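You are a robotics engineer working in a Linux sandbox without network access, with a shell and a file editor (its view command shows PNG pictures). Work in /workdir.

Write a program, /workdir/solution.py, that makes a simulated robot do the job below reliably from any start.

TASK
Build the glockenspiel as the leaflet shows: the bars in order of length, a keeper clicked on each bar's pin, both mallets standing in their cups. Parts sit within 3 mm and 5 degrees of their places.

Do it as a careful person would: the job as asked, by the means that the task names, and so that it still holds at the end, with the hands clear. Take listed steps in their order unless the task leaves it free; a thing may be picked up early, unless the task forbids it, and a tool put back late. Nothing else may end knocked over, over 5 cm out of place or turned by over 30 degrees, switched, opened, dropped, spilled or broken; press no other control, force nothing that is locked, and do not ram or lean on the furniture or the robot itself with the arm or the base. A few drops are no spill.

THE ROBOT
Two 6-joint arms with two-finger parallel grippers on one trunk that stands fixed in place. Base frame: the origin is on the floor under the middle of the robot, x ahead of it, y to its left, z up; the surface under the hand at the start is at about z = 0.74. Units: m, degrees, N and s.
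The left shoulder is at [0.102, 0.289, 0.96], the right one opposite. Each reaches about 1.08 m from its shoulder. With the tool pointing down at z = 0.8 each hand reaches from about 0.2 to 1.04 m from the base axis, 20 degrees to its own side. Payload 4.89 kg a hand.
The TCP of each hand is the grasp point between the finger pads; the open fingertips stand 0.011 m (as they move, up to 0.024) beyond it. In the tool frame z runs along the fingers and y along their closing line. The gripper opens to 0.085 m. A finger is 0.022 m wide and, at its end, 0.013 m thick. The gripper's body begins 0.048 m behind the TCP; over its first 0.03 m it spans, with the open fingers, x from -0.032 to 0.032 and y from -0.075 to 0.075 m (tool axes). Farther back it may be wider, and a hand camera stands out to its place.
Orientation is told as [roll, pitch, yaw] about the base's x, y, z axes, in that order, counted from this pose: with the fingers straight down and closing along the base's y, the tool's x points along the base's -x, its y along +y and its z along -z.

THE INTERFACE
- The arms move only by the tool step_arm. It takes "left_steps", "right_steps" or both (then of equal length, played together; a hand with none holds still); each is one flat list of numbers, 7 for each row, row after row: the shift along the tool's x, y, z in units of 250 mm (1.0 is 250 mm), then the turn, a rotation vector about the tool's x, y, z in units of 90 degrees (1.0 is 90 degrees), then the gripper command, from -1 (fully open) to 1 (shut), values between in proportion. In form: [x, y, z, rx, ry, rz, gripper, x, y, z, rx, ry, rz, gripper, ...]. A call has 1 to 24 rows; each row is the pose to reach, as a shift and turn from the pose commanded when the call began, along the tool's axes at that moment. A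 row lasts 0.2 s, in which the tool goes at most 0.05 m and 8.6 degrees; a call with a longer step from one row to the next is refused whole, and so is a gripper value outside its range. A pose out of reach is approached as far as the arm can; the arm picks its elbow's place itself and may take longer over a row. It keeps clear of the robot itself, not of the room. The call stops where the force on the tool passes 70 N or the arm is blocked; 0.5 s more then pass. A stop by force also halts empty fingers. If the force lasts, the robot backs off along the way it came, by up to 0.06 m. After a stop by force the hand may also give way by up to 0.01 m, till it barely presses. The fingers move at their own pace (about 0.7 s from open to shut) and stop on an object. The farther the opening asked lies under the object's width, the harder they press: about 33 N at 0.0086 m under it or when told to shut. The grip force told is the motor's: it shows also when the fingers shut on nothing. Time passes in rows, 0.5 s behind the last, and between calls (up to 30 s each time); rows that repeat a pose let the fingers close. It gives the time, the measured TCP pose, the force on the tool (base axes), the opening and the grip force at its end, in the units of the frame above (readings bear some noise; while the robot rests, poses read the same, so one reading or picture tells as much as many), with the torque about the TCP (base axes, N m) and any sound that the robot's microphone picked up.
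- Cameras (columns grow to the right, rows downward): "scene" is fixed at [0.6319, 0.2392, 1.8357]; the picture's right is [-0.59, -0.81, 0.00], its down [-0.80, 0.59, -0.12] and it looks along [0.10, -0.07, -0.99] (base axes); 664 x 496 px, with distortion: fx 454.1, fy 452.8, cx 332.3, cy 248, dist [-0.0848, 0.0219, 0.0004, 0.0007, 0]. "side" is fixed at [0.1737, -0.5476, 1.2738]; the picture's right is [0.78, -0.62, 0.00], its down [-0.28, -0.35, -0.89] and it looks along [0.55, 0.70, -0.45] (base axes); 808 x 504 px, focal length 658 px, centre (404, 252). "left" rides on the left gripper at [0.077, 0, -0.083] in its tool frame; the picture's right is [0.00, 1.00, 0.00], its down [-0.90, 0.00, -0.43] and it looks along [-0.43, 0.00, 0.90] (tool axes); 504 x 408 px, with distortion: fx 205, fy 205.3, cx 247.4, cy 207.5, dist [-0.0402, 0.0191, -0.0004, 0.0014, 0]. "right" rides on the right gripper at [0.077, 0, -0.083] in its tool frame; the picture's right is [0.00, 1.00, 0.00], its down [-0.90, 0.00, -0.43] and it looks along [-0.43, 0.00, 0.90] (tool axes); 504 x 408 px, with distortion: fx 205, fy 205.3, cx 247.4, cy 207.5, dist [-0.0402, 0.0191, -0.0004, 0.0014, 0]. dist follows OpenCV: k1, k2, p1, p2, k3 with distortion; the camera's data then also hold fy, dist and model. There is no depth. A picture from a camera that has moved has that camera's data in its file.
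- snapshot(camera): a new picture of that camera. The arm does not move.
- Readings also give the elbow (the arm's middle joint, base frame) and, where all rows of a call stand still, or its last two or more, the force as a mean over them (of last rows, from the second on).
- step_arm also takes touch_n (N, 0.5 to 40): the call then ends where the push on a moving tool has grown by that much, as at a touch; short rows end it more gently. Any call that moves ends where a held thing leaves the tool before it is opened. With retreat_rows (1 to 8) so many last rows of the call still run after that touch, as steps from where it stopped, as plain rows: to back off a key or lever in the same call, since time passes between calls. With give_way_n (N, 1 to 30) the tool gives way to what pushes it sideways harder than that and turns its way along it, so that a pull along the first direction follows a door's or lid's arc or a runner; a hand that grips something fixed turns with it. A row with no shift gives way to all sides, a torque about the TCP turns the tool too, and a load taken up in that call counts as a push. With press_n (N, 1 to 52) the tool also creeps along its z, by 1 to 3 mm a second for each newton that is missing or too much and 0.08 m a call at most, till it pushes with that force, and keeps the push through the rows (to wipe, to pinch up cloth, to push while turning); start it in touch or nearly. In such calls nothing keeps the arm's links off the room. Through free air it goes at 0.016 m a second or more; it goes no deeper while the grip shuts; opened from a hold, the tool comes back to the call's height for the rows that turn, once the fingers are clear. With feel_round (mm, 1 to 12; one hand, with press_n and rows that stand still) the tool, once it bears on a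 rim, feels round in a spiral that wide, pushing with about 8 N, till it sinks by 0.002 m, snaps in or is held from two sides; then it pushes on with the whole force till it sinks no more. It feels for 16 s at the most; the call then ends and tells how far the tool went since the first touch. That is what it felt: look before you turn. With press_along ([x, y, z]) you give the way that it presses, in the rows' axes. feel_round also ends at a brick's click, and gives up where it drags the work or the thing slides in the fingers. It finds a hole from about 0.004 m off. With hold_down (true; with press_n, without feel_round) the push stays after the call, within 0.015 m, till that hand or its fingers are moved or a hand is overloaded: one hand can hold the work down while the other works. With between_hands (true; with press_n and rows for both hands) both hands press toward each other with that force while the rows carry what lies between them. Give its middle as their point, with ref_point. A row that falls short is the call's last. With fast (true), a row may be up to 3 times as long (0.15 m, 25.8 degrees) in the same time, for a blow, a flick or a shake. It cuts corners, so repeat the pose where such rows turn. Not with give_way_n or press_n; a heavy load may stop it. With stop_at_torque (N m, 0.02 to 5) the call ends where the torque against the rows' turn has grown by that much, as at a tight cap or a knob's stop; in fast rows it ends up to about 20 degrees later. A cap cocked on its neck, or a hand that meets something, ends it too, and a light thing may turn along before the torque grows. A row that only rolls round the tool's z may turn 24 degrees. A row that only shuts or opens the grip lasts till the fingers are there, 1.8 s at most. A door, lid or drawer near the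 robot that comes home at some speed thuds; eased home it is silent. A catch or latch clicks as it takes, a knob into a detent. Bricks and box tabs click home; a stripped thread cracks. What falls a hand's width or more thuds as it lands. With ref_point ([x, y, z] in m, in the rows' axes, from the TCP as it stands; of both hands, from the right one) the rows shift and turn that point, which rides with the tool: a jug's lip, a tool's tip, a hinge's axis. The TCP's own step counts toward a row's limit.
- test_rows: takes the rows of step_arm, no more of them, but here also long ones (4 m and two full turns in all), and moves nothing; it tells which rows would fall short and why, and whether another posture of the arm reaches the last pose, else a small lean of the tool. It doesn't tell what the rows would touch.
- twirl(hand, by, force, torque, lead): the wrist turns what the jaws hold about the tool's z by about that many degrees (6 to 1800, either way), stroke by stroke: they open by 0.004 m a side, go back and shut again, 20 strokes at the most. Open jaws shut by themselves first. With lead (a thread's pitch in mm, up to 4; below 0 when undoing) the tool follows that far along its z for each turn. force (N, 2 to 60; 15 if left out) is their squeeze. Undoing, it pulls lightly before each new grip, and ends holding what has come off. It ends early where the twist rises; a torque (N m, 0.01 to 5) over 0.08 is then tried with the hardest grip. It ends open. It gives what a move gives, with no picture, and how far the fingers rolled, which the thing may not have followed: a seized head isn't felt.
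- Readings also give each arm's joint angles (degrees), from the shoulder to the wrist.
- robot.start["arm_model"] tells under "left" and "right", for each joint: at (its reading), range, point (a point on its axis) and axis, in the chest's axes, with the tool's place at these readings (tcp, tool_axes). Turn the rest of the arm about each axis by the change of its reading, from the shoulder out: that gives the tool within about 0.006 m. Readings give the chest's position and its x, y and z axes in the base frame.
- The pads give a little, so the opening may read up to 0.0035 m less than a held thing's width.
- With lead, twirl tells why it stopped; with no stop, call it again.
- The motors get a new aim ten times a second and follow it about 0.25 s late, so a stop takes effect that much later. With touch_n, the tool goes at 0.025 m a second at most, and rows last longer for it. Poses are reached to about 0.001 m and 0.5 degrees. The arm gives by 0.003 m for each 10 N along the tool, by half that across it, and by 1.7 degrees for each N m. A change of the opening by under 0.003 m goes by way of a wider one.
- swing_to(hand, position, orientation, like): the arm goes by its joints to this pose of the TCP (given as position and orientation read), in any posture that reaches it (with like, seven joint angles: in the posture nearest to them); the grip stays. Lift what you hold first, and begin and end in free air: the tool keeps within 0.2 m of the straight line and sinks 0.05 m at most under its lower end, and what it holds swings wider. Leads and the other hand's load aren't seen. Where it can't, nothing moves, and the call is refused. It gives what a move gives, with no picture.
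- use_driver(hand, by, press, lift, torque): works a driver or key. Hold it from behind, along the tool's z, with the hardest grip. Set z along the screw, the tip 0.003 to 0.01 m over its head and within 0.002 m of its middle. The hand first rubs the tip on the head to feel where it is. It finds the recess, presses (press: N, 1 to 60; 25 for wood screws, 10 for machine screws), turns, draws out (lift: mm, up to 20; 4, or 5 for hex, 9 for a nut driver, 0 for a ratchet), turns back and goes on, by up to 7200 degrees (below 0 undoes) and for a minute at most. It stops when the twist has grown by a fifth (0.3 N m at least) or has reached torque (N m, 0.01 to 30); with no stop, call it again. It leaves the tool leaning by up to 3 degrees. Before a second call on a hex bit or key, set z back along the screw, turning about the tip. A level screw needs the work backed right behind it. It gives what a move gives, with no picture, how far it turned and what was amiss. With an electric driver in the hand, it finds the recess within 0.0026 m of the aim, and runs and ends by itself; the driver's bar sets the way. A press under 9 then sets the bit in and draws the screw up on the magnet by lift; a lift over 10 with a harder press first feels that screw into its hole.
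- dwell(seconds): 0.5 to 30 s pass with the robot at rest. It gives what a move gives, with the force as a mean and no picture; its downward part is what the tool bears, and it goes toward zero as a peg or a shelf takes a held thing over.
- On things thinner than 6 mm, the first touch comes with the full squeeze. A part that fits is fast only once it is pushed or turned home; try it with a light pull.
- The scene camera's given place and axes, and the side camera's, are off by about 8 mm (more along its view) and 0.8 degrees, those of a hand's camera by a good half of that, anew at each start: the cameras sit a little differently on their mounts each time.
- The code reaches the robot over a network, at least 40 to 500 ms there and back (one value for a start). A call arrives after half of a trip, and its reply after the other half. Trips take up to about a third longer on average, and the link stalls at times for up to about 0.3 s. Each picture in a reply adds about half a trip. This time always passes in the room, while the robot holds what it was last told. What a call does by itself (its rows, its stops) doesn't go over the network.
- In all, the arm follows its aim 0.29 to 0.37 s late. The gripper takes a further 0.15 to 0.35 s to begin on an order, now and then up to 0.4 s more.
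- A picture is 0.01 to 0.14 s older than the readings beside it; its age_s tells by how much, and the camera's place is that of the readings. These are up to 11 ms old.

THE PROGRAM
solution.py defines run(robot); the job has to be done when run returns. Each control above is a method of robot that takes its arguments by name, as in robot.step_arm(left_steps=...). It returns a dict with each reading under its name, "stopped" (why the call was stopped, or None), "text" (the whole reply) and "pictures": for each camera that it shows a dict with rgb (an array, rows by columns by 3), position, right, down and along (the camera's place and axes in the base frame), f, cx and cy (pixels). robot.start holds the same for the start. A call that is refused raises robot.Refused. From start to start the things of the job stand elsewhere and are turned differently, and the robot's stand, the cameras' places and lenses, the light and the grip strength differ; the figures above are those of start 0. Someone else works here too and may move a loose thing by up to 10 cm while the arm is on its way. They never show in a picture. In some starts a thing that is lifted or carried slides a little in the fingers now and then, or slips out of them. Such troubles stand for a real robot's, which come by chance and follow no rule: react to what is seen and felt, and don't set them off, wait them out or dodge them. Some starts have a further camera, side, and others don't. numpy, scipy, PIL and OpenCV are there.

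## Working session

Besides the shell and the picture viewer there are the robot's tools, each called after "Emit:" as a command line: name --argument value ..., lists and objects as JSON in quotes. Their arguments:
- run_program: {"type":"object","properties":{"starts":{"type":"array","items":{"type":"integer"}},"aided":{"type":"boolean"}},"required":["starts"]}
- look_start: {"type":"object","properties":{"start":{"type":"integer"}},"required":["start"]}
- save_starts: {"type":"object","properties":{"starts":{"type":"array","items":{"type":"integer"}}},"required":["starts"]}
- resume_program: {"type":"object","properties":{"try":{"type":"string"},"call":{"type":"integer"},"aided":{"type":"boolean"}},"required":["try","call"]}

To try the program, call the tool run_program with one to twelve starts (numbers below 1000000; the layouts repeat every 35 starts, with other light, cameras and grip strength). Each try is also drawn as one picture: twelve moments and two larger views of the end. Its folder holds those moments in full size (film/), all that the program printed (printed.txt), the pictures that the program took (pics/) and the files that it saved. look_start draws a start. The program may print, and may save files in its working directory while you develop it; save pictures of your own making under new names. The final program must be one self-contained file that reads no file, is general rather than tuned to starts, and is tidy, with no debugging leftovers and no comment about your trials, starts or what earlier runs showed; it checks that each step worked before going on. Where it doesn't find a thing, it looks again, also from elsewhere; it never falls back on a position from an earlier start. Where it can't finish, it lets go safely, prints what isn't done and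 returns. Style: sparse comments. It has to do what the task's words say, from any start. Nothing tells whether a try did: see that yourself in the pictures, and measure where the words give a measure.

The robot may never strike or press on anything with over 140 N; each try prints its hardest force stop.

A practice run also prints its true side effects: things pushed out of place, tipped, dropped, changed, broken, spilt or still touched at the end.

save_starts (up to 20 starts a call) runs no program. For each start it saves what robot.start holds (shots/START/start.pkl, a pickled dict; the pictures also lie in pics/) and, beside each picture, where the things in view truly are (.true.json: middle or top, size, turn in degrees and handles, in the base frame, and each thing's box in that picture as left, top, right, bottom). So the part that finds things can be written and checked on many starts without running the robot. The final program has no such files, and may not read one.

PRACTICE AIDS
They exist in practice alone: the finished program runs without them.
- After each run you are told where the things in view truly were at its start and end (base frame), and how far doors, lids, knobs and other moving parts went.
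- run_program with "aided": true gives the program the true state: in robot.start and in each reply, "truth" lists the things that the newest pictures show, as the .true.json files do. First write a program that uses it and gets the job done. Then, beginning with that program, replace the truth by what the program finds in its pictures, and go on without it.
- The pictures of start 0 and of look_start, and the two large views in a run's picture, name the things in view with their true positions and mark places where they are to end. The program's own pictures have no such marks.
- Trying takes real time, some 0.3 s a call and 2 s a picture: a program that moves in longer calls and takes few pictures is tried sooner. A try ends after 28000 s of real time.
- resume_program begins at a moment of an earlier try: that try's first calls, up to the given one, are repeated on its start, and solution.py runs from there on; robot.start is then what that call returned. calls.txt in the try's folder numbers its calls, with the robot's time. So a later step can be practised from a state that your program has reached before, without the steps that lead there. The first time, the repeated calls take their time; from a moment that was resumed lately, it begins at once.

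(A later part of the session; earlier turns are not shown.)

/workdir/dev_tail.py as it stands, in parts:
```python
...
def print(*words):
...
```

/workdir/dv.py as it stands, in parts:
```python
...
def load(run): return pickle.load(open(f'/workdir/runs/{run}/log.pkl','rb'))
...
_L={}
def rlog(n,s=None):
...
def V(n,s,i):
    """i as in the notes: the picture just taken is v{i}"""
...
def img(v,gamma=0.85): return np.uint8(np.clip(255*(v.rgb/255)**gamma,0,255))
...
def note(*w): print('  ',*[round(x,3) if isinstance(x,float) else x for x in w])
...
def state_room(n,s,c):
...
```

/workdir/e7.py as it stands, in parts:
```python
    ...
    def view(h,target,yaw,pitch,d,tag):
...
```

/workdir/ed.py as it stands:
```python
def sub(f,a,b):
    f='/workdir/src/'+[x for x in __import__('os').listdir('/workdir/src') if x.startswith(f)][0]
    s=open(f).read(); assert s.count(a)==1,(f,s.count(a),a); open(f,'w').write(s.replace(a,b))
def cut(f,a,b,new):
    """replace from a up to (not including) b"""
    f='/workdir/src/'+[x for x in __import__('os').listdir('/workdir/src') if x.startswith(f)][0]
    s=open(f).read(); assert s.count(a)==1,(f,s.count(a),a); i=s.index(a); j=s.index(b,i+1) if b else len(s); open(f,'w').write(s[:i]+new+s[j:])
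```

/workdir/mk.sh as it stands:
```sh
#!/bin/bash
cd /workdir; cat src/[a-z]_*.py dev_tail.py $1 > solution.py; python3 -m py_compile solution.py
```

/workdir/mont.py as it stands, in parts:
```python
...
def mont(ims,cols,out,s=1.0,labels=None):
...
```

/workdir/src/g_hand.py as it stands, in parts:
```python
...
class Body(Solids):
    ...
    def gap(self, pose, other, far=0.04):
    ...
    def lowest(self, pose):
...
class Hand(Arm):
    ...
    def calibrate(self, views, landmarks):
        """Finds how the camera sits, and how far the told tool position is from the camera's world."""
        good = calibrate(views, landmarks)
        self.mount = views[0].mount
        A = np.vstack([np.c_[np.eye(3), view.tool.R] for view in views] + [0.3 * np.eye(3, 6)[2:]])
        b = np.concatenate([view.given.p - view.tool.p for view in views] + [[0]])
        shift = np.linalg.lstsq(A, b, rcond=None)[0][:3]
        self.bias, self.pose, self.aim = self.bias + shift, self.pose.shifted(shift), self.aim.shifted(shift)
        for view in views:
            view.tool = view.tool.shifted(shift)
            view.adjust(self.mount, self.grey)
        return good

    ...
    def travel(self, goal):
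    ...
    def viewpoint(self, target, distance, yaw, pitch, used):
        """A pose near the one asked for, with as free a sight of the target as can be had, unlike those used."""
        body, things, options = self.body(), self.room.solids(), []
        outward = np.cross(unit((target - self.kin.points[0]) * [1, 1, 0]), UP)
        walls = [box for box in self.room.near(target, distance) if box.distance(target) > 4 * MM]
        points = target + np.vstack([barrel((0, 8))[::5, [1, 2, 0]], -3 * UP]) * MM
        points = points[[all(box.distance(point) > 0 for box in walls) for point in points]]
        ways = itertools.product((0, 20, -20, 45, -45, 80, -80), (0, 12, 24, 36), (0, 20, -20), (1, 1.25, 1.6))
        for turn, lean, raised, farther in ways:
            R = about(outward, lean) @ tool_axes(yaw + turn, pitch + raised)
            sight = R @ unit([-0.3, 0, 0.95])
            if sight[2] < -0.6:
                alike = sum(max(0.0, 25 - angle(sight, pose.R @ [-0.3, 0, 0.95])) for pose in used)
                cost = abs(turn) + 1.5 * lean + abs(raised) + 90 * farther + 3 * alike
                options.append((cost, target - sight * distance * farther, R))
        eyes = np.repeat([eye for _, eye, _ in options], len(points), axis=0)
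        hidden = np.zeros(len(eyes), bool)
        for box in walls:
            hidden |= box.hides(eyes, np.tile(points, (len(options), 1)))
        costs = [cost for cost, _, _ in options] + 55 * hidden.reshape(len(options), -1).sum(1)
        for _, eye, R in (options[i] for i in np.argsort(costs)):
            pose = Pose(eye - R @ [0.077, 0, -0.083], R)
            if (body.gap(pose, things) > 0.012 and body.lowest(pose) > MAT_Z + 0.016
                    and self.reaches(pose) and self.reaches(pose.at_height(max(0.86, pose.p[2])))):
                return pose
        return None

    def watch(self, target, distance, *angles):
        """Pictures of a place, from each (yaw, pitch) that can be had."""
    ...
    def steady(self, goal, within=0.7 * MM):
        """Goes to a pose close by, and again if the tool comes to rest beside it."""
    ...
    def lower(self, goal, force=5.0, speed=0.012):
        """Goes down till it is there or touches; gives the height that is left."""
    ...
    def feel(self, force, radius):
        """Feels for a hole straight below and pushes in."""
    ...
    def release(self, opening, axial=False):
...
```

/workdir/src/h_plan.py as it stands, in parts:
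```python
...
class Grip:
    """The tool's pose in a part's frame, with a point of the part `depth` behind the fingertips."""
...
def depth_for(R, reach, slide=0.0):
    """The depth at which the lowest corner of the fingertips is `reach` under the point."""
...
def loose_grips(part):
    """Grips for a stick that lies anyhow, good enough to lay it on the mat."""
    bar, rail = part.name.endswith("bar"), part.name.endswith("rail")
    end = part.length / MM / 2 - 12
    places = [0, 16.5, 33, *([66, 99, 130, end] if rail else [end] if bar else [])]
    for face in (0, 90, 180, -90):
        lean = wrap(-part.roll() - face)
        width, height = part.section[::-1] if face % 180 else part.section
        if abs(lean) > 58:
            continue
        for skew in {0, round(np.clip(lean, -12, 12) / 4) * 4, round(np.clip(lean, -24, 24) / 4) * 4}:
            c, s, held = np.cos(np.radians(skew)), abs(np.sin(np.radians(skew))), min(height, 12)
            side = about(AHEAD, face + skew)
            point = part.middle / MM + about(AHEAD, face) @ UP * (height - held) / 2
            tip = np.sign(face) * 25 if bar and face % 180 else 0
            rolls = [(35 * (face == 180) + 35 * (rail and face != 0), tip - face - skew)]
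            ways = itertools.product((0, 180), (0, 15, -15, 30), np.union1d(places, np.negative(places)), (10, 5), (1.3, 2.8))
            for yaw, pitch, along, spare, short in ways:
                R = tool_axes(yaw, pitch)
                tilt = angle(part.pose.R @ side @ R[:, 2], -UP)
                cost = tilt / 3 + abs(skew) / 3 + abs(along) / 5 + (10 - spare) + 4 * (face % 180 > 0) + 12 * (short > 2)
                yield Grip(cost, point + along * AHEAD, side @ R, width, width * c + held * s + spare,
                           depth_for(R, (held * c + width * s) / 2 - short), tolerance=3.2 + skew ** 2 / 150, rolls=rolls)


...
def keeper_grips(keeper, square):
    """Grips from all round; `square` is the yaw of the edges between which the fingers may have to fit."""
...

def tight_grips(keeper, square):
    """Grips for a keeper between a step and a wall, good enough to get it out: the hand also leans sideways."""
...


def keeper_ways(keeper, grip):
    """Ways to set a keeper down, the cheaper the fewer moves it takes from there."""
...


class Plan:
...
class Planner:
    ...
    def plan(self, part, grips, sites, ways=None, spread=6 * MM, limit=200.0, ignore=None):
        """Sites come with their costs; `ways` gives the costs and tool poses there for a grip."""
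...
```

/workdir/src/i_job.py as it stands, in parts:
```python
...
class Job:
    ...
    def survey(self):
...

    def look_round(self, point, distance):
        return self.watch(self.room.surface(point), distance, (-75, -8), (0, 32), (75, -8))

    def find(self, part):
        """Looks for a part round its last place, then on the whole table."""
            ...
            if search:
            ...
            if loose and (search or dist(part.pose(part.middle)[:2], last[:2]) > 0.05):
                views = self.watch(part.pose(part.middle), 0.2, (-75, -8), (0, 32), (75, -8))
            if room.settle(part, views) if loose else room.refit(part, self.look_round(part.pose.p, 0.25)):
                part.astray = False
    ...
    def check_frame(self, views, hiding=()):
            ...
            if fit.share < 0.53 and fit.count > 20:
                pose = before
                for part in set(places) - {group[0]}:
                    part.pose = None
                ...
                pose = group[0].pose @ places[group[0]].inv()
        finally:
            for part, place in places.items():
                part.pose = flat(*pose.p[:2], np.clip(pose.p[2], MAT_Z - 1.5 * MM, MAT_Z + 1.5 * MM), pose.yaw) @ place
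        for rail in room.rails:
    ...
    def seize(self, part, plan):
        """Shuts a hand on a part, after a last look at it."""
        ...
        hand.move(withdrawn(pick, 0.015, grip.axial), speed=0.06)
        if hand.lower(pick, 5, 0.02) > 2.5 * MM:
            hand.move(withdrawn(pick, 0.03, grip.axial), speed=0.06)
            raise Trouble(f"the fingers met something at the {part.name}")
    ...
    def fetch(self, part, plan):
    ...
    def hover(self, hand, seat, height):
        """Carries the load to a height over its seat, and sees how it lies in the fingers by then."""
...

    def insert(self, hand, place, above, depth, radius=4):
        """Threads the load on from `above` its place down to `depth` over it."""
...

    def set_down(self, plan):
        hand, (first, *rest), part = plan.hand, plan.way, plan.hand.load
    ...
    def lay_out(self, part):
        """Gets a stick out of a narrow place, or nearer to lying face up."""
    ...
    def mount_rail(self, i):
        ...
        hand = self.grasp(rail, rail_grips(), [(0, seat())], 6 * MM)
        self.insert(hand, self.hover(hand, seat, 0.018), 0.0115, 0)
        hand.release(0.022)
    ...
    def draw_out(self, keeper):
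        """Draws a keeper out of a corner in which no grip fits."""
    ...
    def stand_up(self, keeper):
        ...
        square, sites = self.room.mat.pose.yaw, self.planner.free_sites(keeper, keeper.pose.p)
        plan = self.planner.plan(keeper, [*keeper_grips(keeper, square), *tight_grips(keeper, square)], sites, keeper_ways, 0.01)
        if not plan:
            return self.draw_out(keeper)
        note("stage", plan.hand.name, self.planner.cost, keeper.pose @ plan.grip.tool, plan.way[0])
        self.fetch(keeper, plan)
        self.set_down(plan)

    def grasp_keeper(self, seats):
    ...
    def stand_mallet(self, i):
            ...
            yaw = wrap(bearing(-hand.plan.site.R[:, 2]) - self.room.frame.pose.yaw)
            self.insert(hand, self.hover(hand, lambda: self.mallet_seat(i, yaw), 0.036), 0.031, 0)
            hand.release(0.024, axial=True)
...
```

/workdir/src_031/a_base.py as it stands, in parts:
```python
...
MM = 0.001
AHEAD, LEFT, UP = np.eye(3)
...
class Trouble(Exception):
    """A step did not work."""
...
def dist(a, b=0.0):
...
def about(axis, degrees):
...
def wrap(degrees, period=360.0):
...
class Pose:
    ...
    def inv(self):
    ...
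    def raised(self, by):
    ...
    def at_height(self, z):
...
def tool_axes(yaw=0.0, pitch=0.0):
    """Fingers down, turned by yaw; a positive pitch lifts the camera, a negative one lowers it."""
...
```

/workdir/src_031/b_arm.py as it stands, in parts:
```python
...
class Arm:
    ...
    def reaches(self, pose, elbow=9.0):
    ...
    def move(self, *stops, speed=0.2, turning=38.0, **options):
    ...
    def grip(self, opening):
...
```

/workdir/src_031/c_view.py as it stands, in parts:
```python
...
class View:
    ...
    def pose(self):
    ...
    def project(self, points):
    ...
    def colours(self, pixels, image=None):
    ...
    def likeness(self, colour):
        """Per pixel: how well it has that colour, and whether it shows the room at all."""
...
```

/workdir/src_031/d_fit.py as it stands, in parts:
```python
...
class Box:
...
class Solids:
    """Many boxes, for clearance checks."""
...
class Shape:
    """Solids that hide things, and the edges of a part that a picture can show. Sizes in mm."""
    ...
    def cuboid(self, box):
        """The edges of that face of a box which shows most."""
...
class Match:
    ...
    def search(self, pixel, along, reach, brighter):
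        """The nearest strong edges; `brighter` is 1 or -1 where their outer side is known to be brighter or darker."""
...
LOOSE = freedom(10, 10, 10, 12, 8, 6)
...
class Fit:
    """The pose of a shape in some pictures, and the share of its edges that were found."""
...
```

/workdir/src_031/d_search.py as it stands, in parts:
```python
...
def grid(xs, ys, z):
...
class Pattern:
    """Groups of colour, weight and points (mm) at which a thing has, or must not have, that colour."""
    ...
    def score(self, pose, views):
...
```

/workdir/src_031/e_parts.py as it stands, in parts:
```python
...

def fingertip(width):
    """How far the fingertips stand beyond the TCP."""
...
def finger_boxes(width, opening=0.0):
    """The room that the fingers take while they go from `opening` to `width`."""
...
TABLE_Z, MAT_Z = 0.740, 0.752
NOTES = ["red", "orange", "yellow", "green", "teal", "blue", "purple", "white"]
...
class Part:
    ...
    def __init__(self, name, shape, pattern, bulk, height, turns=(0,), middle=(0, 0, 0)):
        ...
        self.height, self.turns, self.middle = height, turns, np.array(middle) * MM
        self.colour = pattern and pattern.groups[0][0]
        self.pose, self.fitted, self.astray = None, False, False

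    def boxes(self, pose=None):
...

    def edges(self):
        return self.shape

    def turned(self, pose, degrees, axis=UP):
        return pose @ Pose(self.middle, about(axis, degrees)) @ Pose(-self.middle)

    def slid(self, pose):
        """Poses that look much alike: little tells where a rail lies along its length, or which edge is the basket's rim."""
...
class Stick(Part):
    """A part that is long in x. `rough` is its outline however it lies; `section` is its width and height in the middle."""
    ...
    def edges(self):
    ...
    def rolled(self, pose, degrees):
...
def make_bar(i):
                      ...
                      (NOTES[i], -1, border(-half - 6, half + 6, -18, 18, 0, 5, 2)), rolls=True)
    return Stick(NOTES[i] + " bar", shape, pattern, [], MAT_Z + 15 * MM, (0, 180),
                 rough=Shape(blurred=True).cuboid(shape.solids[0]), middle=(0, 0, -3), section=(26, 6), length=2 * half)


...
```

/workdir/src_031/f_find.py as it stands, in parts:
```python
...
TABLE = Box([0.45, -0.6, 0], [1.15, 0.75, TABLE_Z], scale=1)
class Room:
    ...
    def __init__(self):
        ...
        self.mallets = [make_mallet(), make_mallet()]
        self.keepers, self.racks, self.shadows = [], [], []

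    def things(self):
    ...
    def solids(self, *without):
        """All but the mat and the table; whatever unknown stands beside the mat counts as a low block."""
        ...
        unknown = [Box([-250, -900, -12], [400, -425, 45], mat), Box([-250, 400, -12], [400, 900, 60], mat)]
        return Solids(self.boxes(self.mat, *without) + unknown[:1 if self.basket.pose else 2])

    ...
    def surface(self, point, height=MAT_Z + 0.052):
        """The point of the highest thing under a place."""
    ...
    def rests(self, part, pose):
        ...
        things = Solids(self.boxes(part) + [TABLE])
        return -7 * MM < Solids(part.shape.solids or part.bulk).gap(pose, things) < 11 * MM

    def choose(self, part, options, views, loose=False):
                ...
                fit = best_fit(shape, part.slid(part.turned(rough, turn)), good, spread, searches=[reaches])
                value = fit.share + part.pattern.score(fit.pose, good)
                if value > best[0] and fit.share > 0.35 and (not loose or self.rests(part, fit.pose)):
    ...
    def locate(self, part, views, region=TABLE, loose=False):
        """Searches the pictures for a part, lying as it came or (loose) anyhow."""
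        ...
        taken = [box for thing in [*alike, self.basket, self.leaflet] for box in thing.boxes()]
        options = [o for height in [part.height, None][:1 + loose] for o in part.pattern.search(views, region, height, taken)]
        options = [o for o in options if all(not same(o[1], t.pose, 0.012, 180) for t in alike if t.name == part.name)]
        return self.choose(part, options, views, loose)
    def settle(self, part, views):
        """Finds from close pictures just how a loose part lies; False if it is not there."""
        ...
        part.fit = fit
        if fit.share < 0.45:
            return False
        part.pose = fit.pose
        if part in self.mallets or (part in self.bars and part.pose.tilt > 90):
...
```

```bash
cd /workdir && cat > t28.py <<'EOF'
from dv import *
for n,s in ((32,33),(32,87),(32,70),(32,76)):
  L=rlog(n,s)
  for cam in ('left','right'):
    O=[(i+1,o) for i,o in enumerate(L) if o['cam']==cam and i>=16]
    if len(O)<8: continue
    P=np.array([o['tool'][0] for _,o in O]); R=np.array([o['tool'][1] for _,o in O]); G=np.array([o['picture']['position'] for _,o in O])
    A=np.vstack([np.c_[np.eye(3),r] for r in R]); b=(G-P).ravel(); x=np.linalg.lstsq(A,b,rcond=None)[0]; res=(b-A@x).reshape(-1,3)
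    print(s,cam,len(O),'shift',(x[:3]*1e3).round(2),'offset',(x[3:]*1e3).round(2),'rms',(res.std(0)*1e3).round(2), 'mount',(O[-1][1]['mount'][0]*1e3).round(2))
    if s==33 and cam=='left':
        for (i,o),r in zip(O,res):
            if i in (246,252,258,268,274,280,286,290,300): print('  ',i,(r*1e3).round(2))
EOF
python3 t28.py; grep -h calibrated runs/032_start{33,87,70,76}/notes.txt | cut -c1-120
```

```text
33 left 268 shift [-0.09  0.02  0.73] offset [ 76.88  -0.01 -83.09] rms [0.19 0.18 0.19] mount [ 1.27 -0.78 -0.16]
   246 [-0.14  0.05 -0.3 ]
   252 [ 0.16  0.08 -0.18]
   258 [-0.03  0.15 -0.11]
   268 [ 0.02  0.02 -0.08]
   274 [0.03 0.04 0.03]
   280 [ 0.09 -0.17  0.22]
   286 [0.14 0.02 0.23]
   290 [ 0.15 -0.15  0.09]
   300 [-0.04 -0.22 -0.34]
33 right 41 shift [0.01 0.02 0.19] offset [ 76.88   0.04 -82.99] rms [0.21 0.17 0.24] mount [-1.63 -3.98  2.72]
87 left 229 shift [-0.03 -0.02 -0.01] offset [ 76.88  -0.01 -82.96] rms [0.18 0.17 0.18] mount [ 1.08 -4.87 -6.45]
87 right 98 shift [0.01 0.02 0.03] offset [ 76.88   0.01 -83.05] rms [0.2  0.17 0.2 ] mount [ 1.24 -0.91  5.36]
70 left 67 shift [-0.11  0.07 -0.31] offset [ 76.84  -0.02 -83.27] rms [0.18 0.21 0.17] mount [ 1.44  0.56 -0.28]
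70 right 18 shift [0.04 0.19 0.62] offset [ 76.89  -0.19 -83.12] rms [0.19 0.21 0.18] mount [-4.87  4.55 -2.68]
76 left 69 shift [-0.09 -0.04 -0.14] offset [ 76.85  -0.   -83.1 ] rms [0.17 0.16 0.16] mount [1.55 0.4  0.25]
76 right 13 shift [0.1  0.06 0.12] offset [ 76.84  -0.17 -83.04] rms [0.13 0.16 0.12] mount [ 5.07 -1.93 -0.32]
c18 t34 v8 calibrated right [52 0.1455 [0. 0. 0. 0. 0. 0.]] [ 0.37 -0.85  0.52]
c35 t74 v16 calibrated left [44 0.1357 [0. 0. 0. 0. 0. 0.]] [ 0.53 -0.94 -1.  ]
c18 t33 v8 calibrated right [53 0.1469 [0. 0. 0. 0. 0. 0.]] [-0.66 -0.7   0.67]
c35 t71 v16 calibrated left [41 0.1318 [0. 0. 0. 0. 0. 0.]] [-0.7  -0.78 -0.16]
c18 t39 v8 calibrated right [53 0.1381 [0. 0. 0. 0. 0. 0.]] [-0.16 -0.95  0.08]
c35 t83 v16 calibrated left [43 0.1338 [0. 0. 0. 0. 0. 0.]] [-0.02 -1.19 -0.13]
c18 t31 v8 calibrated right [56 0.1355 [0. 0. 0. 0. 0. 0.]] [ 0.75 -0.03  0.57]
c35 t66 v16 calibrated left [42 0.1477 [0. 0. 0. 0. 0. 0.]] [ 1.09 -0.11 -0.15]
```

```bash
cd /workdir && cat > x6.py <<'EOF'
def work(self):
    self.survey(); m=self.room.mallets[0]; h=self.hands[1]
    for i in (0,1):
        for _ in range(5):
            try: self.room.rails[i].fitted or self.mount_rail(i)
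            except Trouble as t: print(t)
    self.lay_out(m)
    for along,width,pitch,reach in [(105,7,0,r) for r in (2.2,2.2,2.2,3,3,4,4,5.5)]+[(45,12,45,r) for r in (4.8,4.8,4.8,5.8,5.8,5.8)]:
        if m.astray: self.find(m)
        R=tool_axes(0,pitch); g=Grip(0,[along,0,0],R,width,width+12,depth_for(R,reach))
        if not h.reaches(m.pose@g.tool): R=tool_axes(0,-pitch); g=Grip(0,[along,0,0],R,width,width+12,depth_for(R,reach))
        pl=Plan(h,g,None,None,0.01); w0=h.__class__.release; W=[]
        h.release=lambda *a: (W.append((h.width,h.squeeze,h.force,(h.pose.p-(m.pose@g.tool).p)/MM if m.pose else 0)),w0(h,*a))
        try:
            self.seize(m,pl); print(along,pitch,reach,'ok',h.width,(g.tool.inv()@h.hold.inv()).p/MM); h.release(g.opening)
        except Trouble as t: print(along,pitch,reach,str(t),W)
        del h.release
    m.astray=True; self.find(m); c=m.pose([0.06,0.03,0])
    for yaw,pitch in ((m.pose.yaw,0),(m.pose.yaw,45)):
        h.opening=0.02; R=tool_axes(yaw,pitch); P=Pose([*c[:2],0.8],R); P=P.raised(MAT_Z-Solids(finger_boxes(0.02)[1::4]).lowest(P))
        h.travel(P.raised(0.01)); 
        for k in range(2):
            h.lower(P.raised(-0.005),2,0.004); print('touch',pitch,round((h.pose.p[2]-P.p[2])/MM,2),h.force,h.bias/MM); h.move(P.raised(0.005),speed=0.05)
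Job.work=work; Job.open_steps=lambda s: [("experiment only",)]
EOF
./mk.sh x6.py
```

```text
(no output)
```

Emit:
run_program --starts '[33]' --aided true

```text
start 33: the program ran to its end; ended at 398 s after 213 calls; force stops 0; side effects: none; picture: runs/037_start33/film.png
truly, at the start (base frame, m): glockenspiel frame middle [0.705, 0.321, 0.772], turned -90.0 degrees; red felt rail middle [0.83, 0.325, 0.767], turned -90.0 degrees; green felt rail middle [0.883, 0.325, 0.762], turned -90.0 degrees; red note bar middle [0.71, -0.029, 0.764], turned -90.0 degrees; orange note bar middle [0.71, 0.085, 0.764], turned -90.0 degrees; yellow note bar middle [0.71, -0.086, 0.764], turned -90.0 degrees; green note bar middle [0.71, 0.028, 0.764], turned -90.0 degrees; teal note bar middle [0.888, 0.028, 0.764], turned -90.0 degrees; blue note bar middle [0.888, -0.086, 0.764], turned -90.0 degrees; purple note bar middle [0.888, 0.085, 0.764], turned -90.0 degrees; white note bar middle [0.888, -0.029, 0.764], turned -90.0 degrees; mallet middle [0.791, -0.147, 0.767], turned -90.0 degrees; mallet middle [0.791, -0.197, 0.767], turned -90.0 degrees; bar keeper middle [0.85, 0.513, 0.758], turned 61.0 degrees; bar keeper middle [0.987, 0.31, 0.746], turned -179.0 degrees; bar keeper middle [1.003, 0.5, 0.746], turned 12.0 degrees
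truly, at the end (base frame, m): glockenspiel frame middle [0.705, 0.321, 0.772], turned -90.0 degrees; red felt rail middle [0.745, 0.34, 0.797], turned -93.0 degrees; green felt rail middle [0.666, 0.339, 0.792], turned -87.0 degrees; red note bar middle [0.71, -0.029, 0.764], turned -90.0 degrees; orange note bar middle [0.71, 0.085, 0.764], turned -90.0 degrees; yellow note bar middle [0.71, -0.086, 0.764], turned -90.0 degrees; green note bar middle [0.71, 0.028, 0.764], turned -90.0 degrees; teal note bar middle [0.888, 0.028, 0.764], turned -90.0 degrees; blue note bar middle [0.888, -0.086, 0.764], turned -90.0 degrees; purple note bar middle [0.888, 0.085, 0.764], turned -90.0 degrees; white note bar middle [0.888, -0.029, 0.764], turned -90.0 degrees; mallet middle [0.791, -0.147, 0.767], turned -90.0 degrees; mallet middle [0.852, 0.261, 0.76], turned 177.0 degrees; bar keeper middle [0.85, 0.513, 0.758], turned 61.0 degrees; bar keeper middle [0.987, 0.31, 0.746], turned -179.0 degrees; bar keeper middle [1.003, 0.5, 0.746], turned 12.0 degrees
c90 105 0 2.2 the fingers missed the mallet [(0.0, 31.0, array([0.9, 0.1, 2.3]), array([ 0.16, -0.45,  4.42]))]
c102 105 0 2.2 ok 0.0065 [ 2.15  0.   -0.92]
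c111 105 0 2.2 the fingers missed the mallet [(0.0001, 30.9, array([ 0.9, -0.1,  6.4]), array([0.89, 0.22, 4.18]))]
c123 105 0 3 ok 0.0068 [1.04 0.   0.62]
c130 105 0 3 ok 0.0068 [-0.18  0.   -0.55]
c137 105 0 4 ok 0.0066 [-0.69  0.    0.66]
c144 105 0 4 ok 0.0065 [0.64 0.   0.23]
c151 105 0 5.5 ok 0.0068 [-0.35  0.    1.05]
c158 45 45 4.8 ok 0.0115 [0.13 0.   0.81]
c165 45 45 4.8 ok 0.0115 [-0.76  0.    0.1 ]
c172 45 45 4.8 ok 0.0112 [ 0.7   0.   -0.31]
c179 45 45 5.8 ok 0.0116 [ 1.54  0.   -0.09]
c186 45 45 5.8 ok 0.0117 [-0.33  0.    0.48]
c193 45 45 5.8 ok 0.0115 [-0.2   0.    0.47]
c204 touch 0 -0.85 [0.6 0.9 0.2] [ 0.46 -1.   -0.43]
c206 touch 0 -0.55 [ 0.  -0.4 -0.1] [ 0.46 -1.   -0.43]
c209 touch 45 -0.78 [-0.5  0.2 -0.5] [ 0.46 -1.   -0.43]
c211 touch 45 -0.58 [ 0.1  0.2 -0.2] [ 0.46 -1.   -0.43]
c213 Not done: experiment only.
```

```bash
cd /workdir && cat > t26.py <<'EOF'
from dv import *
vs=[V(32,33,i) for i in (34,35,36,45,46,47)]
r=state_room(32,33,107); b=r.bars[1]; b.pose=None
ims=[img(v) for v in vs]+[np.uint8(255*np.dstack([v.likeness('orange')[...,0]]*3)) for v in vs[:3]]
mont(ims,3,'my/a.png',1.0)
true=Pose([0.7101,0.1126,0.765],about(UP,3.1)@about(AHEAD,-90))
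print(b.pattern.score(true,vs[:3]),Fit(b.rough,true,vs[:3],LOOSE).share)
for k in range(3):
  for o in b.pattern.search(vs[:3],Box([-210]*3,[210]*3,Pose([0.71,0.111,0.761])),None): print(k,o)
for P,w in ((Pose([0.6034,0.4337,0.7438],about(UP,-90)@about(AHEAD,180)),vs[3:]),): print(b.pattern.score(P,w),b.pattern.score(b.rolled(P,180),w))
EOF
python3 t26.py; grep -h " found " runs/0[23]*/notes.txt | awk '{for(i=1;i<=NF;i++) if($i ~ /\]>v?$|\]v>$/) {print $5,$6,$(i+1)}}' | sort -k3 -n | head -30 | tr '\n' ';'
```

```text
-0.2715025965909789 0.9064039408866995
0 (np.float64(0.6225256895546113), <[741.3 106.  769.2] [178.3  -8.8 -75.3]>)
0 (np.float64(0.5137636367396817), <[752.8 255.5 755.3] [-93.3  -2.8   7.2]>)
0 (np.float64(0.5006700153799851), <[692.8  88.5 754.6] [-142.1   47.5   84.6]>)
0 (np.float64(0.4986681041839287), <[753.8 282.5 757. ] [-96.3 -12.2 -10.6]>)
0 (np.float64(0.4915928518578883), <[733.6 192.7 793.6] [-103.6  -68.3  -83.7]>)
0 (np.float64(0.477349418543383), <[757.  328.5 753.2] [86.6 -3.7 -5.8]>)
1 (np.float64(0.5965321497117476), <[753.  253.9 755.8] [-93.1  -1.7 -13. ]>)
1 (np.float64(0.5813908553554762), <[738.6 312.2 752. ] [-92.9  -1.8   6.4]>)
1 (np.float64(0.4912587839910217), <[736.1 352.1 724.6] [-89.1 -22.5   5.3]>)
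1 (np.float64(0.4828065572633041), <[746.7  18.4 770.8] [89.5 -5.7 78.3]>)
1 (np.float64(0.4559556977414368), <[689.8  98.  777.7] [ 3.   0.1 12. ]>)
1 (np.float64(0.4439169702695332), <[751.2 329.3 710.2] [90.7 35.5 37. ]>)
2 (np.float64(0.5164506693137201), <[709.4 105.  787.6] [  3.   -0.7 -50.6]>)
2 (np.float64(0.48870923897377727), <[738.5 234.4 798.4] [-93.9  -0.6 -31.8]>)
2 (np.float64(0.450788009818576), <[713.2 115.2 772.5] [-177.3    0.4   40.2]>)
2 (np.float64(0.4469455796631468), <[825.1  68.2 710.3] [-29.1  46.9 -40.5]>)
2 (np.float64(0.4133984991006457), <[644.9  98.1 779. ] [ 22.7 -32.1 -80.3]>)
2 (np.float64(0.4039702276786665), <[685.2 113.9 769.7] [-178.6   -3.1   44.4]>)
0.0 0.18079084996386496
orange bar 0.4937;orange bar 0.4987;orange bar 0.5348;white bar 0.5701;red rail 0.5723;green rail 0.6001;green rail 0.6152;green rail 0.6219;green rail 0.6733;green rail 0.6793;orange bar 0.7128;red rail 0.7376;red rail 0.7461;mallet 0 0.7523;red rail 0.7527;red rail 0.7658;red rail 0.7705;green rail 0.7834;mallet 0 0.7883;red rail 0.8202;mallet 0 0.8211;mallet 0 0.8215;mallet 0 0.8283;red rail 0.8328;red rail 0.8334;mallet 0 0.8338;red rail 0.8341;red rail 0.8375;green rail 0.8396;mallet 0 0.8417;
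```

View /workdir/my/a.png

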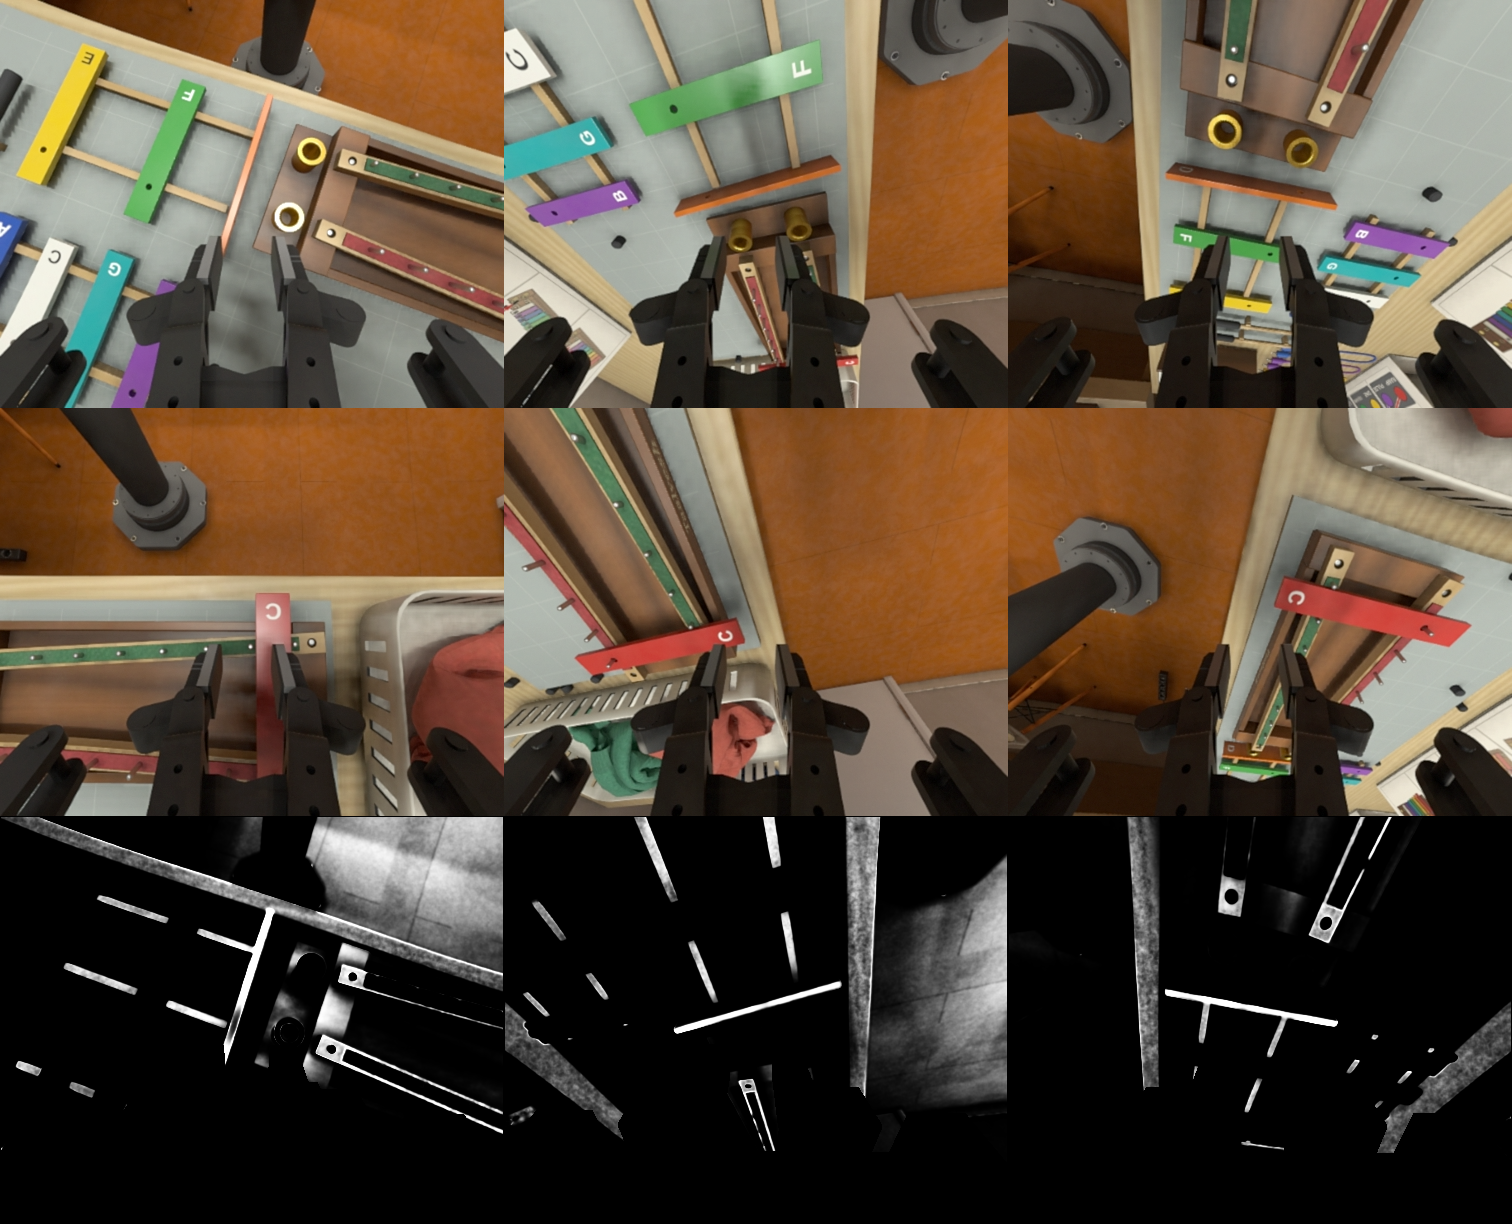

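```bash
cd /workdir && cat > t29.py <<'EOF'
from dv import *
import re,multiprocessing as mp
cases=[]
for d in sorted(glob.glob('runs/0[23]*_start*')):
    n,s=int(d[5:8]),int(d.split('start')[1])
    if n<24 or n in (33,): continue
    try: L=open(d+'/notes.txt').read().splitlines()
    except: continue
    for l in L:
        m=re.match(r'c(\d+) t\d+ v(\d+) found (.*?) (\d) <\[(.*?)\] \[(.*?)\](v?)> ([\d.]+)',l)
        if m and m[3]!='frame': cases.append((n,s,int(m[1]),int(m[2]),m[3],int(m[4]),np.array(m[5].split(),float),float(m[8])))
def job(c):
    n,s,call,v,name,search,p,share=c
    try: r=state_room(n,s,call); vs=[V(n,s,i) for i in (v-2,v-1,v)]
    except Exception as e: return None
    _L.clear()
    part=min([t for t in r.things() if t.name==name and t.pose],key=lambda t:dist(t.pose.p*1e3,p))
    P=part.pose; sc=max(part.pattern.score(part.rolled(P,k),vs) for k in ((0,180) if part in r.bars else (0,)))
    res=[]
    for k in range(int(sys.argv[1])):
        part.pose=None
        ok=r.locate(part,vs,Box([-210]*3,[210]*3,Pose(P(part.middle))),True) and r.settle(part,vs)
        res.append(round(dist(part.pose(part.middle),P(part.middle))*1e3) if ok else None)
    return f'{n} {s} v{v} {name} share {share:.2f} score {sc:.2f} tilt {P.tilt:.0f} {res}', share, sc, res
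if __name__=='__main__':
    print(len(cases))
    with mp.Pool(2) as P: out=[o for o in P.map(job,cases,1) if o]
    for t,share,sc,res in out:
        if share<0.72 or sc<0.4 or any(r is None or r>3 for r in res): print(t)
    print(len(out),sum(r is None or r>3 for o in out for r in o[3]))
EOF
time python3 t29.py 1
```

```text
52multiprocessing.pool.RemoteTraceback: 
"""
Traceback (most recent call last):
  File "/workdir/t29.py", line 16, in job
    _L.clear()
    ^^
NameError: name '_L' is not defined. Did you mean: 'L'?
"""

The above exception was the direct cause of the following exception:

Traceback (most recent call last):
  File "/workdir/t29.py", line 27, in <module>
    with mp.Pool(2) as P: out=[o for o in P.map(job,cases,1) if o]
                                          ~~~~~^^^^^^^^^^^^^
NameError: name '_L' is not defined

real	0m3.838s
user	0m4.554s
sys	0m2.413s
```

```bash
cd /workdir && sed -i 's/^    _L.clear()/    dv._L.clear()/; s/^import re,/import dv,re,/' t29.py && time python3 t29.py 2
```

```text
52
24 9 v23 red rail share 0.57 score 0.88 tilt 22 [5, 5]
31 21 v24 green rail share 0.68 score 0.90 tilt 0 [0, 0]
32 33 v47 orange bar share 0.49 score 0.18 tilt 180 [None, None]
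32 33 v61 orange bar share 0.50 score 0.08 tilt 143 [None, None]
32 33 v84 orange bar share 0.53 score 0.16 tilt 147 [None, None]
32 33 v98 orange bar share 0.71 score -0.27 tilt 90 [None, None]
52 10
real	1m45.879s
user	3m26.188s
sys	0m2.305s
```

```bash
cd /workdir && cat > t26.py <<'EOF'
from dv import *
vs=[V(32,33,i) for i in (34,35,36,96,97,98)]
true=Pose([0.7101,0.1126,0.765],about(UP,3.1)@about(AHEAD,-90))
def hsv(v,P):
    c=np.median(v.colours(v.project(P)),axis=0)/v.grey; r,g,b=c; u,w=r-(g+b)/2,0.866*(g-b); return np.round([np.degrees(np.arctan2(w,u)),np.hypot(u,w)/c.max(),c.max()],2)
for v in vs:
    side=0 if (v.pose.p-true.p)@true.R[:,2]>0 else -6
    print(hsv(v,true(grid(np.linspace(-50,30,8),[-3,0,3],side)*MM)),hsv(v,true(grid(np.linspace(-50,30,8),[-13],-3)*MM)),'floor',hsv(v,grid([0.5,0.52],[0.25,0.27],0.7)))
EOF
python3 t26.py; cat t3.py | head -30; ls shots | wc -l
```

```text
[17.15  0.38  0.9 ] [17.62  0.45  1.66] floor [23.82  0.74  0.95]
[17.31  0.63  0.49] [20.87  0.71  1.19] floor [23.78  0.75  0.89]
[15.58  0.6   0.42] [18.59  0.65  1.23] floor [10.63  0.09  0.62]
[16.23  0.39  0.97] [16.53  0.45  1.66] floor [22.66  0.72  0.9 ]
[18.3   0.63  0.5 ] [20.55  0.71  1.23] floor [23.28  0.73  0.89]
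[15.31  0.55  0.45] [18.47  0.64  1.31] floor [20.1   0.1   0.65]
from dv import *
def show(f,h,n0):
    print('    rows',len(f.rows)-n0,[int(p.p[2]*1e3) for p in f.rows[n0:]])
r=old_room(16,16,17); j,f=fakejob(r); r=j.room
j.check_frame=lambda *a:True
def hover(hand,seat,height):
    n=len(f.rows); t=time.time(); hand.travel((seat() @ hand.hold.inv()).raised(height)); show(f,hand,n); print('    cpu',round(time.time()-t,2)); return seat() @ hand.hold.inv()
j.hover=hover

b=r.bars[0]; b.pose=b.rolled(b.pose,180)
t=time.time(); n=len(f.rows); j.lay_out(b); print(time.time()-t); show(f,0,n)
b=r.rails[0]; b.pose=b.rolled(b.pose,90).raised(0.0017)
t=time.time(); n=len(f.rows); j.lay_out(b); print(time.time()-t); show(f,0,n)
b=r.bars[1]; b.pose=b.rolled(b.pose,70).raised(0.011)
t=time.time(); n=len(f.rows); j.lay_out(b); print(time.time()-t); show(f,0,n)
r=old_room(16,32,29); j,f=fakejob(r); r=j.room; b=r.bars[0]; b.pose=b.rolled(flat(0.6578,-0.0226,0.758),180)
j.find=lambda p: print('find',p.name)
t=time.time(); n=len(f.rows); j.lay_out(b); print(time.time()-t); print(j.planner.shove(b))
35
```

```bash
cd /workdir && python3 - <<'EOF'
from ed import *
sub('e','''        self.colour = pattern and pattern.groups[0][0]
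''','''        self.colour = pattern and pattern.groups[0][0]
        self.looks = [(pattern, Pose())]  # each pattern, with the part's pose in its frame
''')
sub('e','''    def edges(self):
        return self.shape

    def turned''','''    def edges(self):
        return self.shape

    def score(self, pose, views):
        return max(pattern.score(pose @ place.inv(), views) for pattern, place in self.looks)

    def turned''')
sub('e','''    return Stick(NOTES[i] + " bar", shape, pattern, [], MAT_Z + 15 * MM, (0, 180),
                 rough=Shape(blurred=True).cuboid(shape.solids[0]), middle=(0, 0, -3), section=(26, 6), length=2 * half)
''','''    on_edge = Pattern((NOTES[i], 1, grid(np.linspace(5 - half, half - 5, 9), [0], 0)),
                      (NOTES[i], -0.6, grid(np.linspace(-half, half, 5), [-14, 14], 0)),
                      (NOTES[i], -0.4, grid([-half - 7, half + 7], [0], 0)))
    bar = Stick(NOTES[i] + " bar", shape, pattern, [], MAT_Z + 15 * MM, (0, 180),
                rough=Shape(blurred=True).cuboid(shape.solids[0]), middle=(0, 0, -3), section=(26, 6), length=2 * half)
    bar.looks.append((on_edge, Pose(-13 * MM * UP, about(AHEAD, 90)) @ Pose(-bar.middle)))
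    return bar
''')
sub('f','''        options = [o for height in [part.height, None][:1 + loose] for o in part.pattern.search(views, region, height, taken)]
''','''        options = part.pattern.search(views, region, part.height, taken)
        for pattern, place in part.looks if loose else ():
            options += [(score, pose @ place) for score, pose in pattern.search(views, region, None, taken)]
''')
sub('f','value = fit.share + part.pattern.score(fit.pose, good)','value = fit.share + (part.score if loose else part.pattern.score)(fit.pose, good)')
sub('f','''        if fit.share < 0.45:
            return False
''','''        if fit.share < 0.45 or fit.share + max(part.score(part.rolled(fit.pose, roll), views) for roll in (0, 180)) < 0.9:
            return False
''')
EOF
cat > t26.py <<'EOF'
from dv import *
r=state_room(32,33,107); b=r.bars[1]
for idx,reg in (((34,35,36),None),((96,97,98),None),(range(37,45),TABLE),(range(51,59),TABLE),(range(74,82),TABLE),((45,46,47),0),((59,60,61),0),((82,83,84),0)):
  vs=[V(32,33,i) for i in idx]
  for k in range(3):
    b.pose=None; t=time.time()
    ok=r.locate(b,vs,reg or Box([-210]*3,[210]*3,Pose([0.71,0.111,0.761] if reg is None else [0.6,0.43,0.76])),True); val=b.value
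    ok2=ok and not reg and r.settle(b,vs)
    print(idx[0],ok,round(val,2),ok2,b.pose,round(time.time()-t,1))
EOF
python3 t26.py
```

```text
34 True 1.75 True <[711.  112.7 765. ] [  3.   0. -90.]> 1.7
34 True 1.75 True <[711.  112.7 765. ] [  3.  -0. -90.]> 1.5
34 True 1.75 True <[711.  112.7 765. ] [  3.   0. -90.]> 1.8
96 True 1.42 True <[710.9 112.8 765. ] [  3.   0. -90.]> 2.8
96 True 1.74 True <[710.9 112.8 765. ] [  3.   0. -90.]> 2.4
96 True 1.74 True <[710.9 112.8 765. ] [  3.   0. -90.]> 2.3
37 True 1.79 False <[711.2 113.  765.4] [-177.1    0.3   88.2]> 2.2
37 True 1.79 False <[711.5 107.  765.2] [-177.1    0.3   88.2]> 1.6
37 True 1.79 False <[711.2 113.  765.4] [-177.1    0.3   88.2]> 1.4
51 True 1.82 False <[711.2 107.1 765. ] [-177.    -0.1   88.2]> 1.6
51 True 1.0 False <[604.9 438.3 762.1] [90.7  3.  -4.9]> 1.9
51 True 1.21 False <[673.5 105.1 765.1] [-177.    -0.2   88.3]> 1.7
74 True 1.35 False <[722.2 113.7 765.1] [-177.     0.1   87.7]> 1.7
74 True 1.34 False <[722.4 107.7 764.9] [-177.     0.1   87.8]> 1.6
74 True 1.87 False <[711.  107.1 764.9] [-177.     0.1   87.7]> 1.4
45 False 0.95 False None 1.2
45 False 0.95 False None 1.2
45 False 0.95 False None 1.2
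59 False 0.95 False None 1.2
59 False 0.95 False None 1.3
59 False 0.95 False None 1.2
82 False 0.95 False None 1.1
82 False 0.95 False None 0.8
82 False 0.95 False None 1.0
```

```bash
cd /workdir && python3 - <<'EOF'
from ed import *
cut('h','def tight_grips','def keeper_ways','''def tight_grips(keeper, square, count=0):
    """Grips good enough to get a keeper out of a narrow place: square to the edges round it, or `count` random ones."""
    leans = [(0, pitch) for pitch in (0, 7, -7, 12, -12, -17, -22)] + [(lean, 0) for lean in (5, -5, 10, -10)]
    ways = [(yaw, *lean, slide) for yaw in range(0, 360, 90) for lean in leans for slide in np.arange(-10.5, 10.6, 1.5)]
    if count:
        ways = np.random.default_rng(keeper.tries).uniform([0, -7, -35, -10], [360, 7, 35, 10], (count, 4))
    for yaw, lean, pitch, slide in ways:
        yaw += square - keeper.pose.yaw
        R = tool_axes(yaw, pitch) @ about(AHEAD, lean)
        askew = 0 if keeper.tilt % 180 == 0 else abs(wrap(yaw, 90))
        opening = 17.5 + askew / 10
        depth = depth_for(R, keeper.height / MM - 1.6 - (opening / 2 + 13) * abs(R[2, 1]), slide)
        cost = 15 + abs(lean) + abs(pitch) / 6 + slide ** 2 / 12 + askew / 8 + abs(wrap(keeper.pose.yaw + yaw)) / 90
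        if depth > -0.5:
            yield Grip(cost, [0, 0, 0], R, 13, opening, depth, slide, tolerance=3.2 + askew / 20)


''')
sub('i','''        plan = self.planner.plan(keeper, [*keeper_grips(keeper, square), *tight_grips(keeper, square)], sites, keeper_ways, 0.01)
        if not plan:
            return self.draw_out(keeper)
        note("stage", plan.hand.name, self.planner.cost, keeper.pose @ plan.grip.tool, plan.way[0])
        self.fetch(keeper, plan)
        self.set_down(plan)
''','''        for grips in ([*keeper_grips(keeper, square), *tight_grips(keeper, square)], tight_grips(keeper, square, 8000)):
            if plan := self.planner.plan(keeper, grips, sites, keeper_ways, 0.01):
                note("stage", plan.hand.name, self.planner.cost, keeper.pose @ plan.grip.tool, plan.way[0])
                self.fetch(keeper, plan)
                return self.set_down(plan)
        self.draw_out(keeper)
''')
# mallet grips go deeper
sub('h','''            ways = itertools.product((0, 180), (0, 15, -15, 30), np.union1d(places, np.negative(places)), (10, 5), (1.3, 2.8))
            for yaw, pitch, along, spare, short in ways:
''','''            ways = itertools.product((0, 180), (0, 15, -15, 30), np.union1d(places, np.negative(places)), (10, 5), shorts)
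            for yaw, pitch, along, spare, (short, risk) in ways:
''')
sub('h','4 * (face % 180 > 0) + 12 * (short > 2)','4 * (face % 180 > 0) + risk')
sub('h','''    for face in (0, 90, 180, -90):
''','''    shorts = [(1.3, 0), (2.8, 12)] if bar or rail else [(-2, 0), (-0.5, 5), (1, 12)]  # fingers ride up a round shaft
    for face in (0, 90, 180, -90):
''')
sub('i','''        if hand.lower(pick, 5, 0.02) > 2.5 * MM:
''','''        sink = 1 * MM * (part in self.room.mallets)
        if hand.lower(pick.raised(-sink), 5, 0.02) > 2.5 * MM + sink:
''')
# insert slack
cut('i','    def insert(','    def set_down','''    def insert(self, hand, place, above, depth=0.0, slack=3.5 * MM):
        """Threads the load on from `above` its place down to `depth` over it, give or take `slack`."""
        hand.steady(place.raised(above))
        note("steady", (hand.pose.p - place.p) / MM)
        goal = place.raised(depth - 1 * MM)
        for force in (4, 8):
            left = hand.lower(goal, force)
            note("lowered" if force == 4 else "lowered again", left, hand.force)
            if left < slack:
                return
        hand.feel(9, 4)
        note("felt", (hand.pose.p - place.p) / MM, hand.stopped)
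        if hand.pose.p[2] - goal.p[2] > slack:
            hand.move(hand.aim.at_height(place.p[2] + above + 3 * MM), speed=0.04)
            raise Trouble(f"the {hand.load.name} does not go on")

''')
sub('i','self.hover(hand, seat, 0.018), 0.0115, 0)','self.hover(hand, seat, 0.018), 0.0115)')
sub('i','0.036), 0.031, 0)','0.036), 0.031, slack=0.012)')
# keep-out
sub('i','''                pose = before
                for part in''','''                pose, room.keep_out = before, [Box([-170, -300, 0], [170, 265, 66], before), *room.boxes()]
                for part in''')
sub('i','''        finally:
            for part, place''','''        finally:
            room.keep_out = []
            for part, place''')
sub('f','self.keepers, self.racks, self.shadows = [], [], []','self.keepers, self.racks, self.shadows, self.keep_out = [], [], [], []')
sub('f','Solids(self.boxes(self.mat, *without) + unknown','Solids(self.boxes(self.mat, *without) + self.keep_out + unknown')
sub('i','*room.boxes()]','*room.boxes(room.mat)]')
sub('f','        return -7 * MM < Solids(part.shape.solids or part.bulk).gap(pose, things) < 11 * MM','        return part.fitted or -7 * MM < Solids(part.shape.solids or part.bulk).gap(pose, things) < 11 * MM')
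# second look
sub('i','''                views = self.watch(part.pose(part.middle), 0.2, (-75, -8), (0, 32), (75, -8))
''','''                rough, middle = part.pose, part.pose(part.middle)
                views = self.look_round(middle, 0.2, on_top=False)
                if not room.locate(part, views, Box([-170] * 3, [170] * 3, Pose(middle)), loose):
                    part.pose = rough
''')
sub('i','''    def look_round(self, point, distance):
        return self.watch(self.room.surface(point), distance,''','''    def look_round(self, point, distance, on_top=True):
        return self.watch(self.room.surface(point) if on_top else point, distance,''')
# height bias
cut('g','        A = np.vstack([np.c_[np.eye(3), view.tool.R]','        self.bias, self.pose','''        shift = np.mean([view.given.p - view.tool(CAMERA) for view in views], axis=0)
''')
sub('g','pose = Pose(eye - R @ [0.077, 0, -0.083], R)','pose = Pose(eye - R @ CAMERA, R)')
sub('e','def fingertip(width):','''CAMERA = np.array([77, 0, -83]) * MM  # in the tool's frame


def fingertip(width):''')
EOF
cat > t28.py <<'EOF'
from dv import *
import dv
out=[]
for d in sorted(glob.glob('runs/03[012]_start*')):
  n,s=int(d[5:8]),int(d.split('start')[1]); L=rlog(n,s); dv._L.clear()
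  O=[o for i,o in enumerate(L) if o['cam']=='left' and i>=16]
  if len(O)<20: continue
  P=np.array([o['tool'][0] for o in O]); R=np.array([o['tool'][1] for o in O]); G=np.array([o['picture']['position'] for o in O])
  A=np.vstack([np.c_[np.eye(3),r] for r in R]); b=(G-P).ravel(); x=np.linalg.lstsq(A,b,rcond=None)[0]; out.append(x*1e3)
out=np.array(out); print(len(out),out.mean(0),out.std(0),np.abs(out-out.mean(0)).max(0))
EOF
python3 t28.py; python3 -c "
import pickle
for s in (0,5,17,33):
    st=pickle.load(open(f'/workdir/shots/{s}/start.pkl','rb')); print(s,{k:v for k,v in st['pictures']['left'].items() if k in('position','f')},st['left_position'],st['left_orientation'])"
```

```text
25 [ -0.028    0.0139   0.039   76.8083  -0.0216 -83.0142] [0.1761 0.3036 0.2836 0.2038 0.2919 0.2998] [0.703  1.1947 0.6894 0.7573 1.2366 1.3858]
0 {'position': array([0.4929, 0.4414, 1.0799]), 'f': 205.0} [0.5684, 0.441, 0.9971] [0.0, 0.0, 0.0]
5 {'position': array([0.464 , 0.338 , 1.1572]), 'f': 205.0} [0.543, 0.3391, 1.0753] [0.0, 0.0, 0.0]
17 {'position': array([0.4252, 0.2528, 1.1817]), 'f': 205.0} [0.5002, 0.2538, 1.102] [0.0, 0.0, 0.0]
33 {'position': array([0.465 , 0.4433, 1.1117]), 'f': 205.0} [0.5413, 0.4439, 1.0292] [0.0, 0.0, 0.0]
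```

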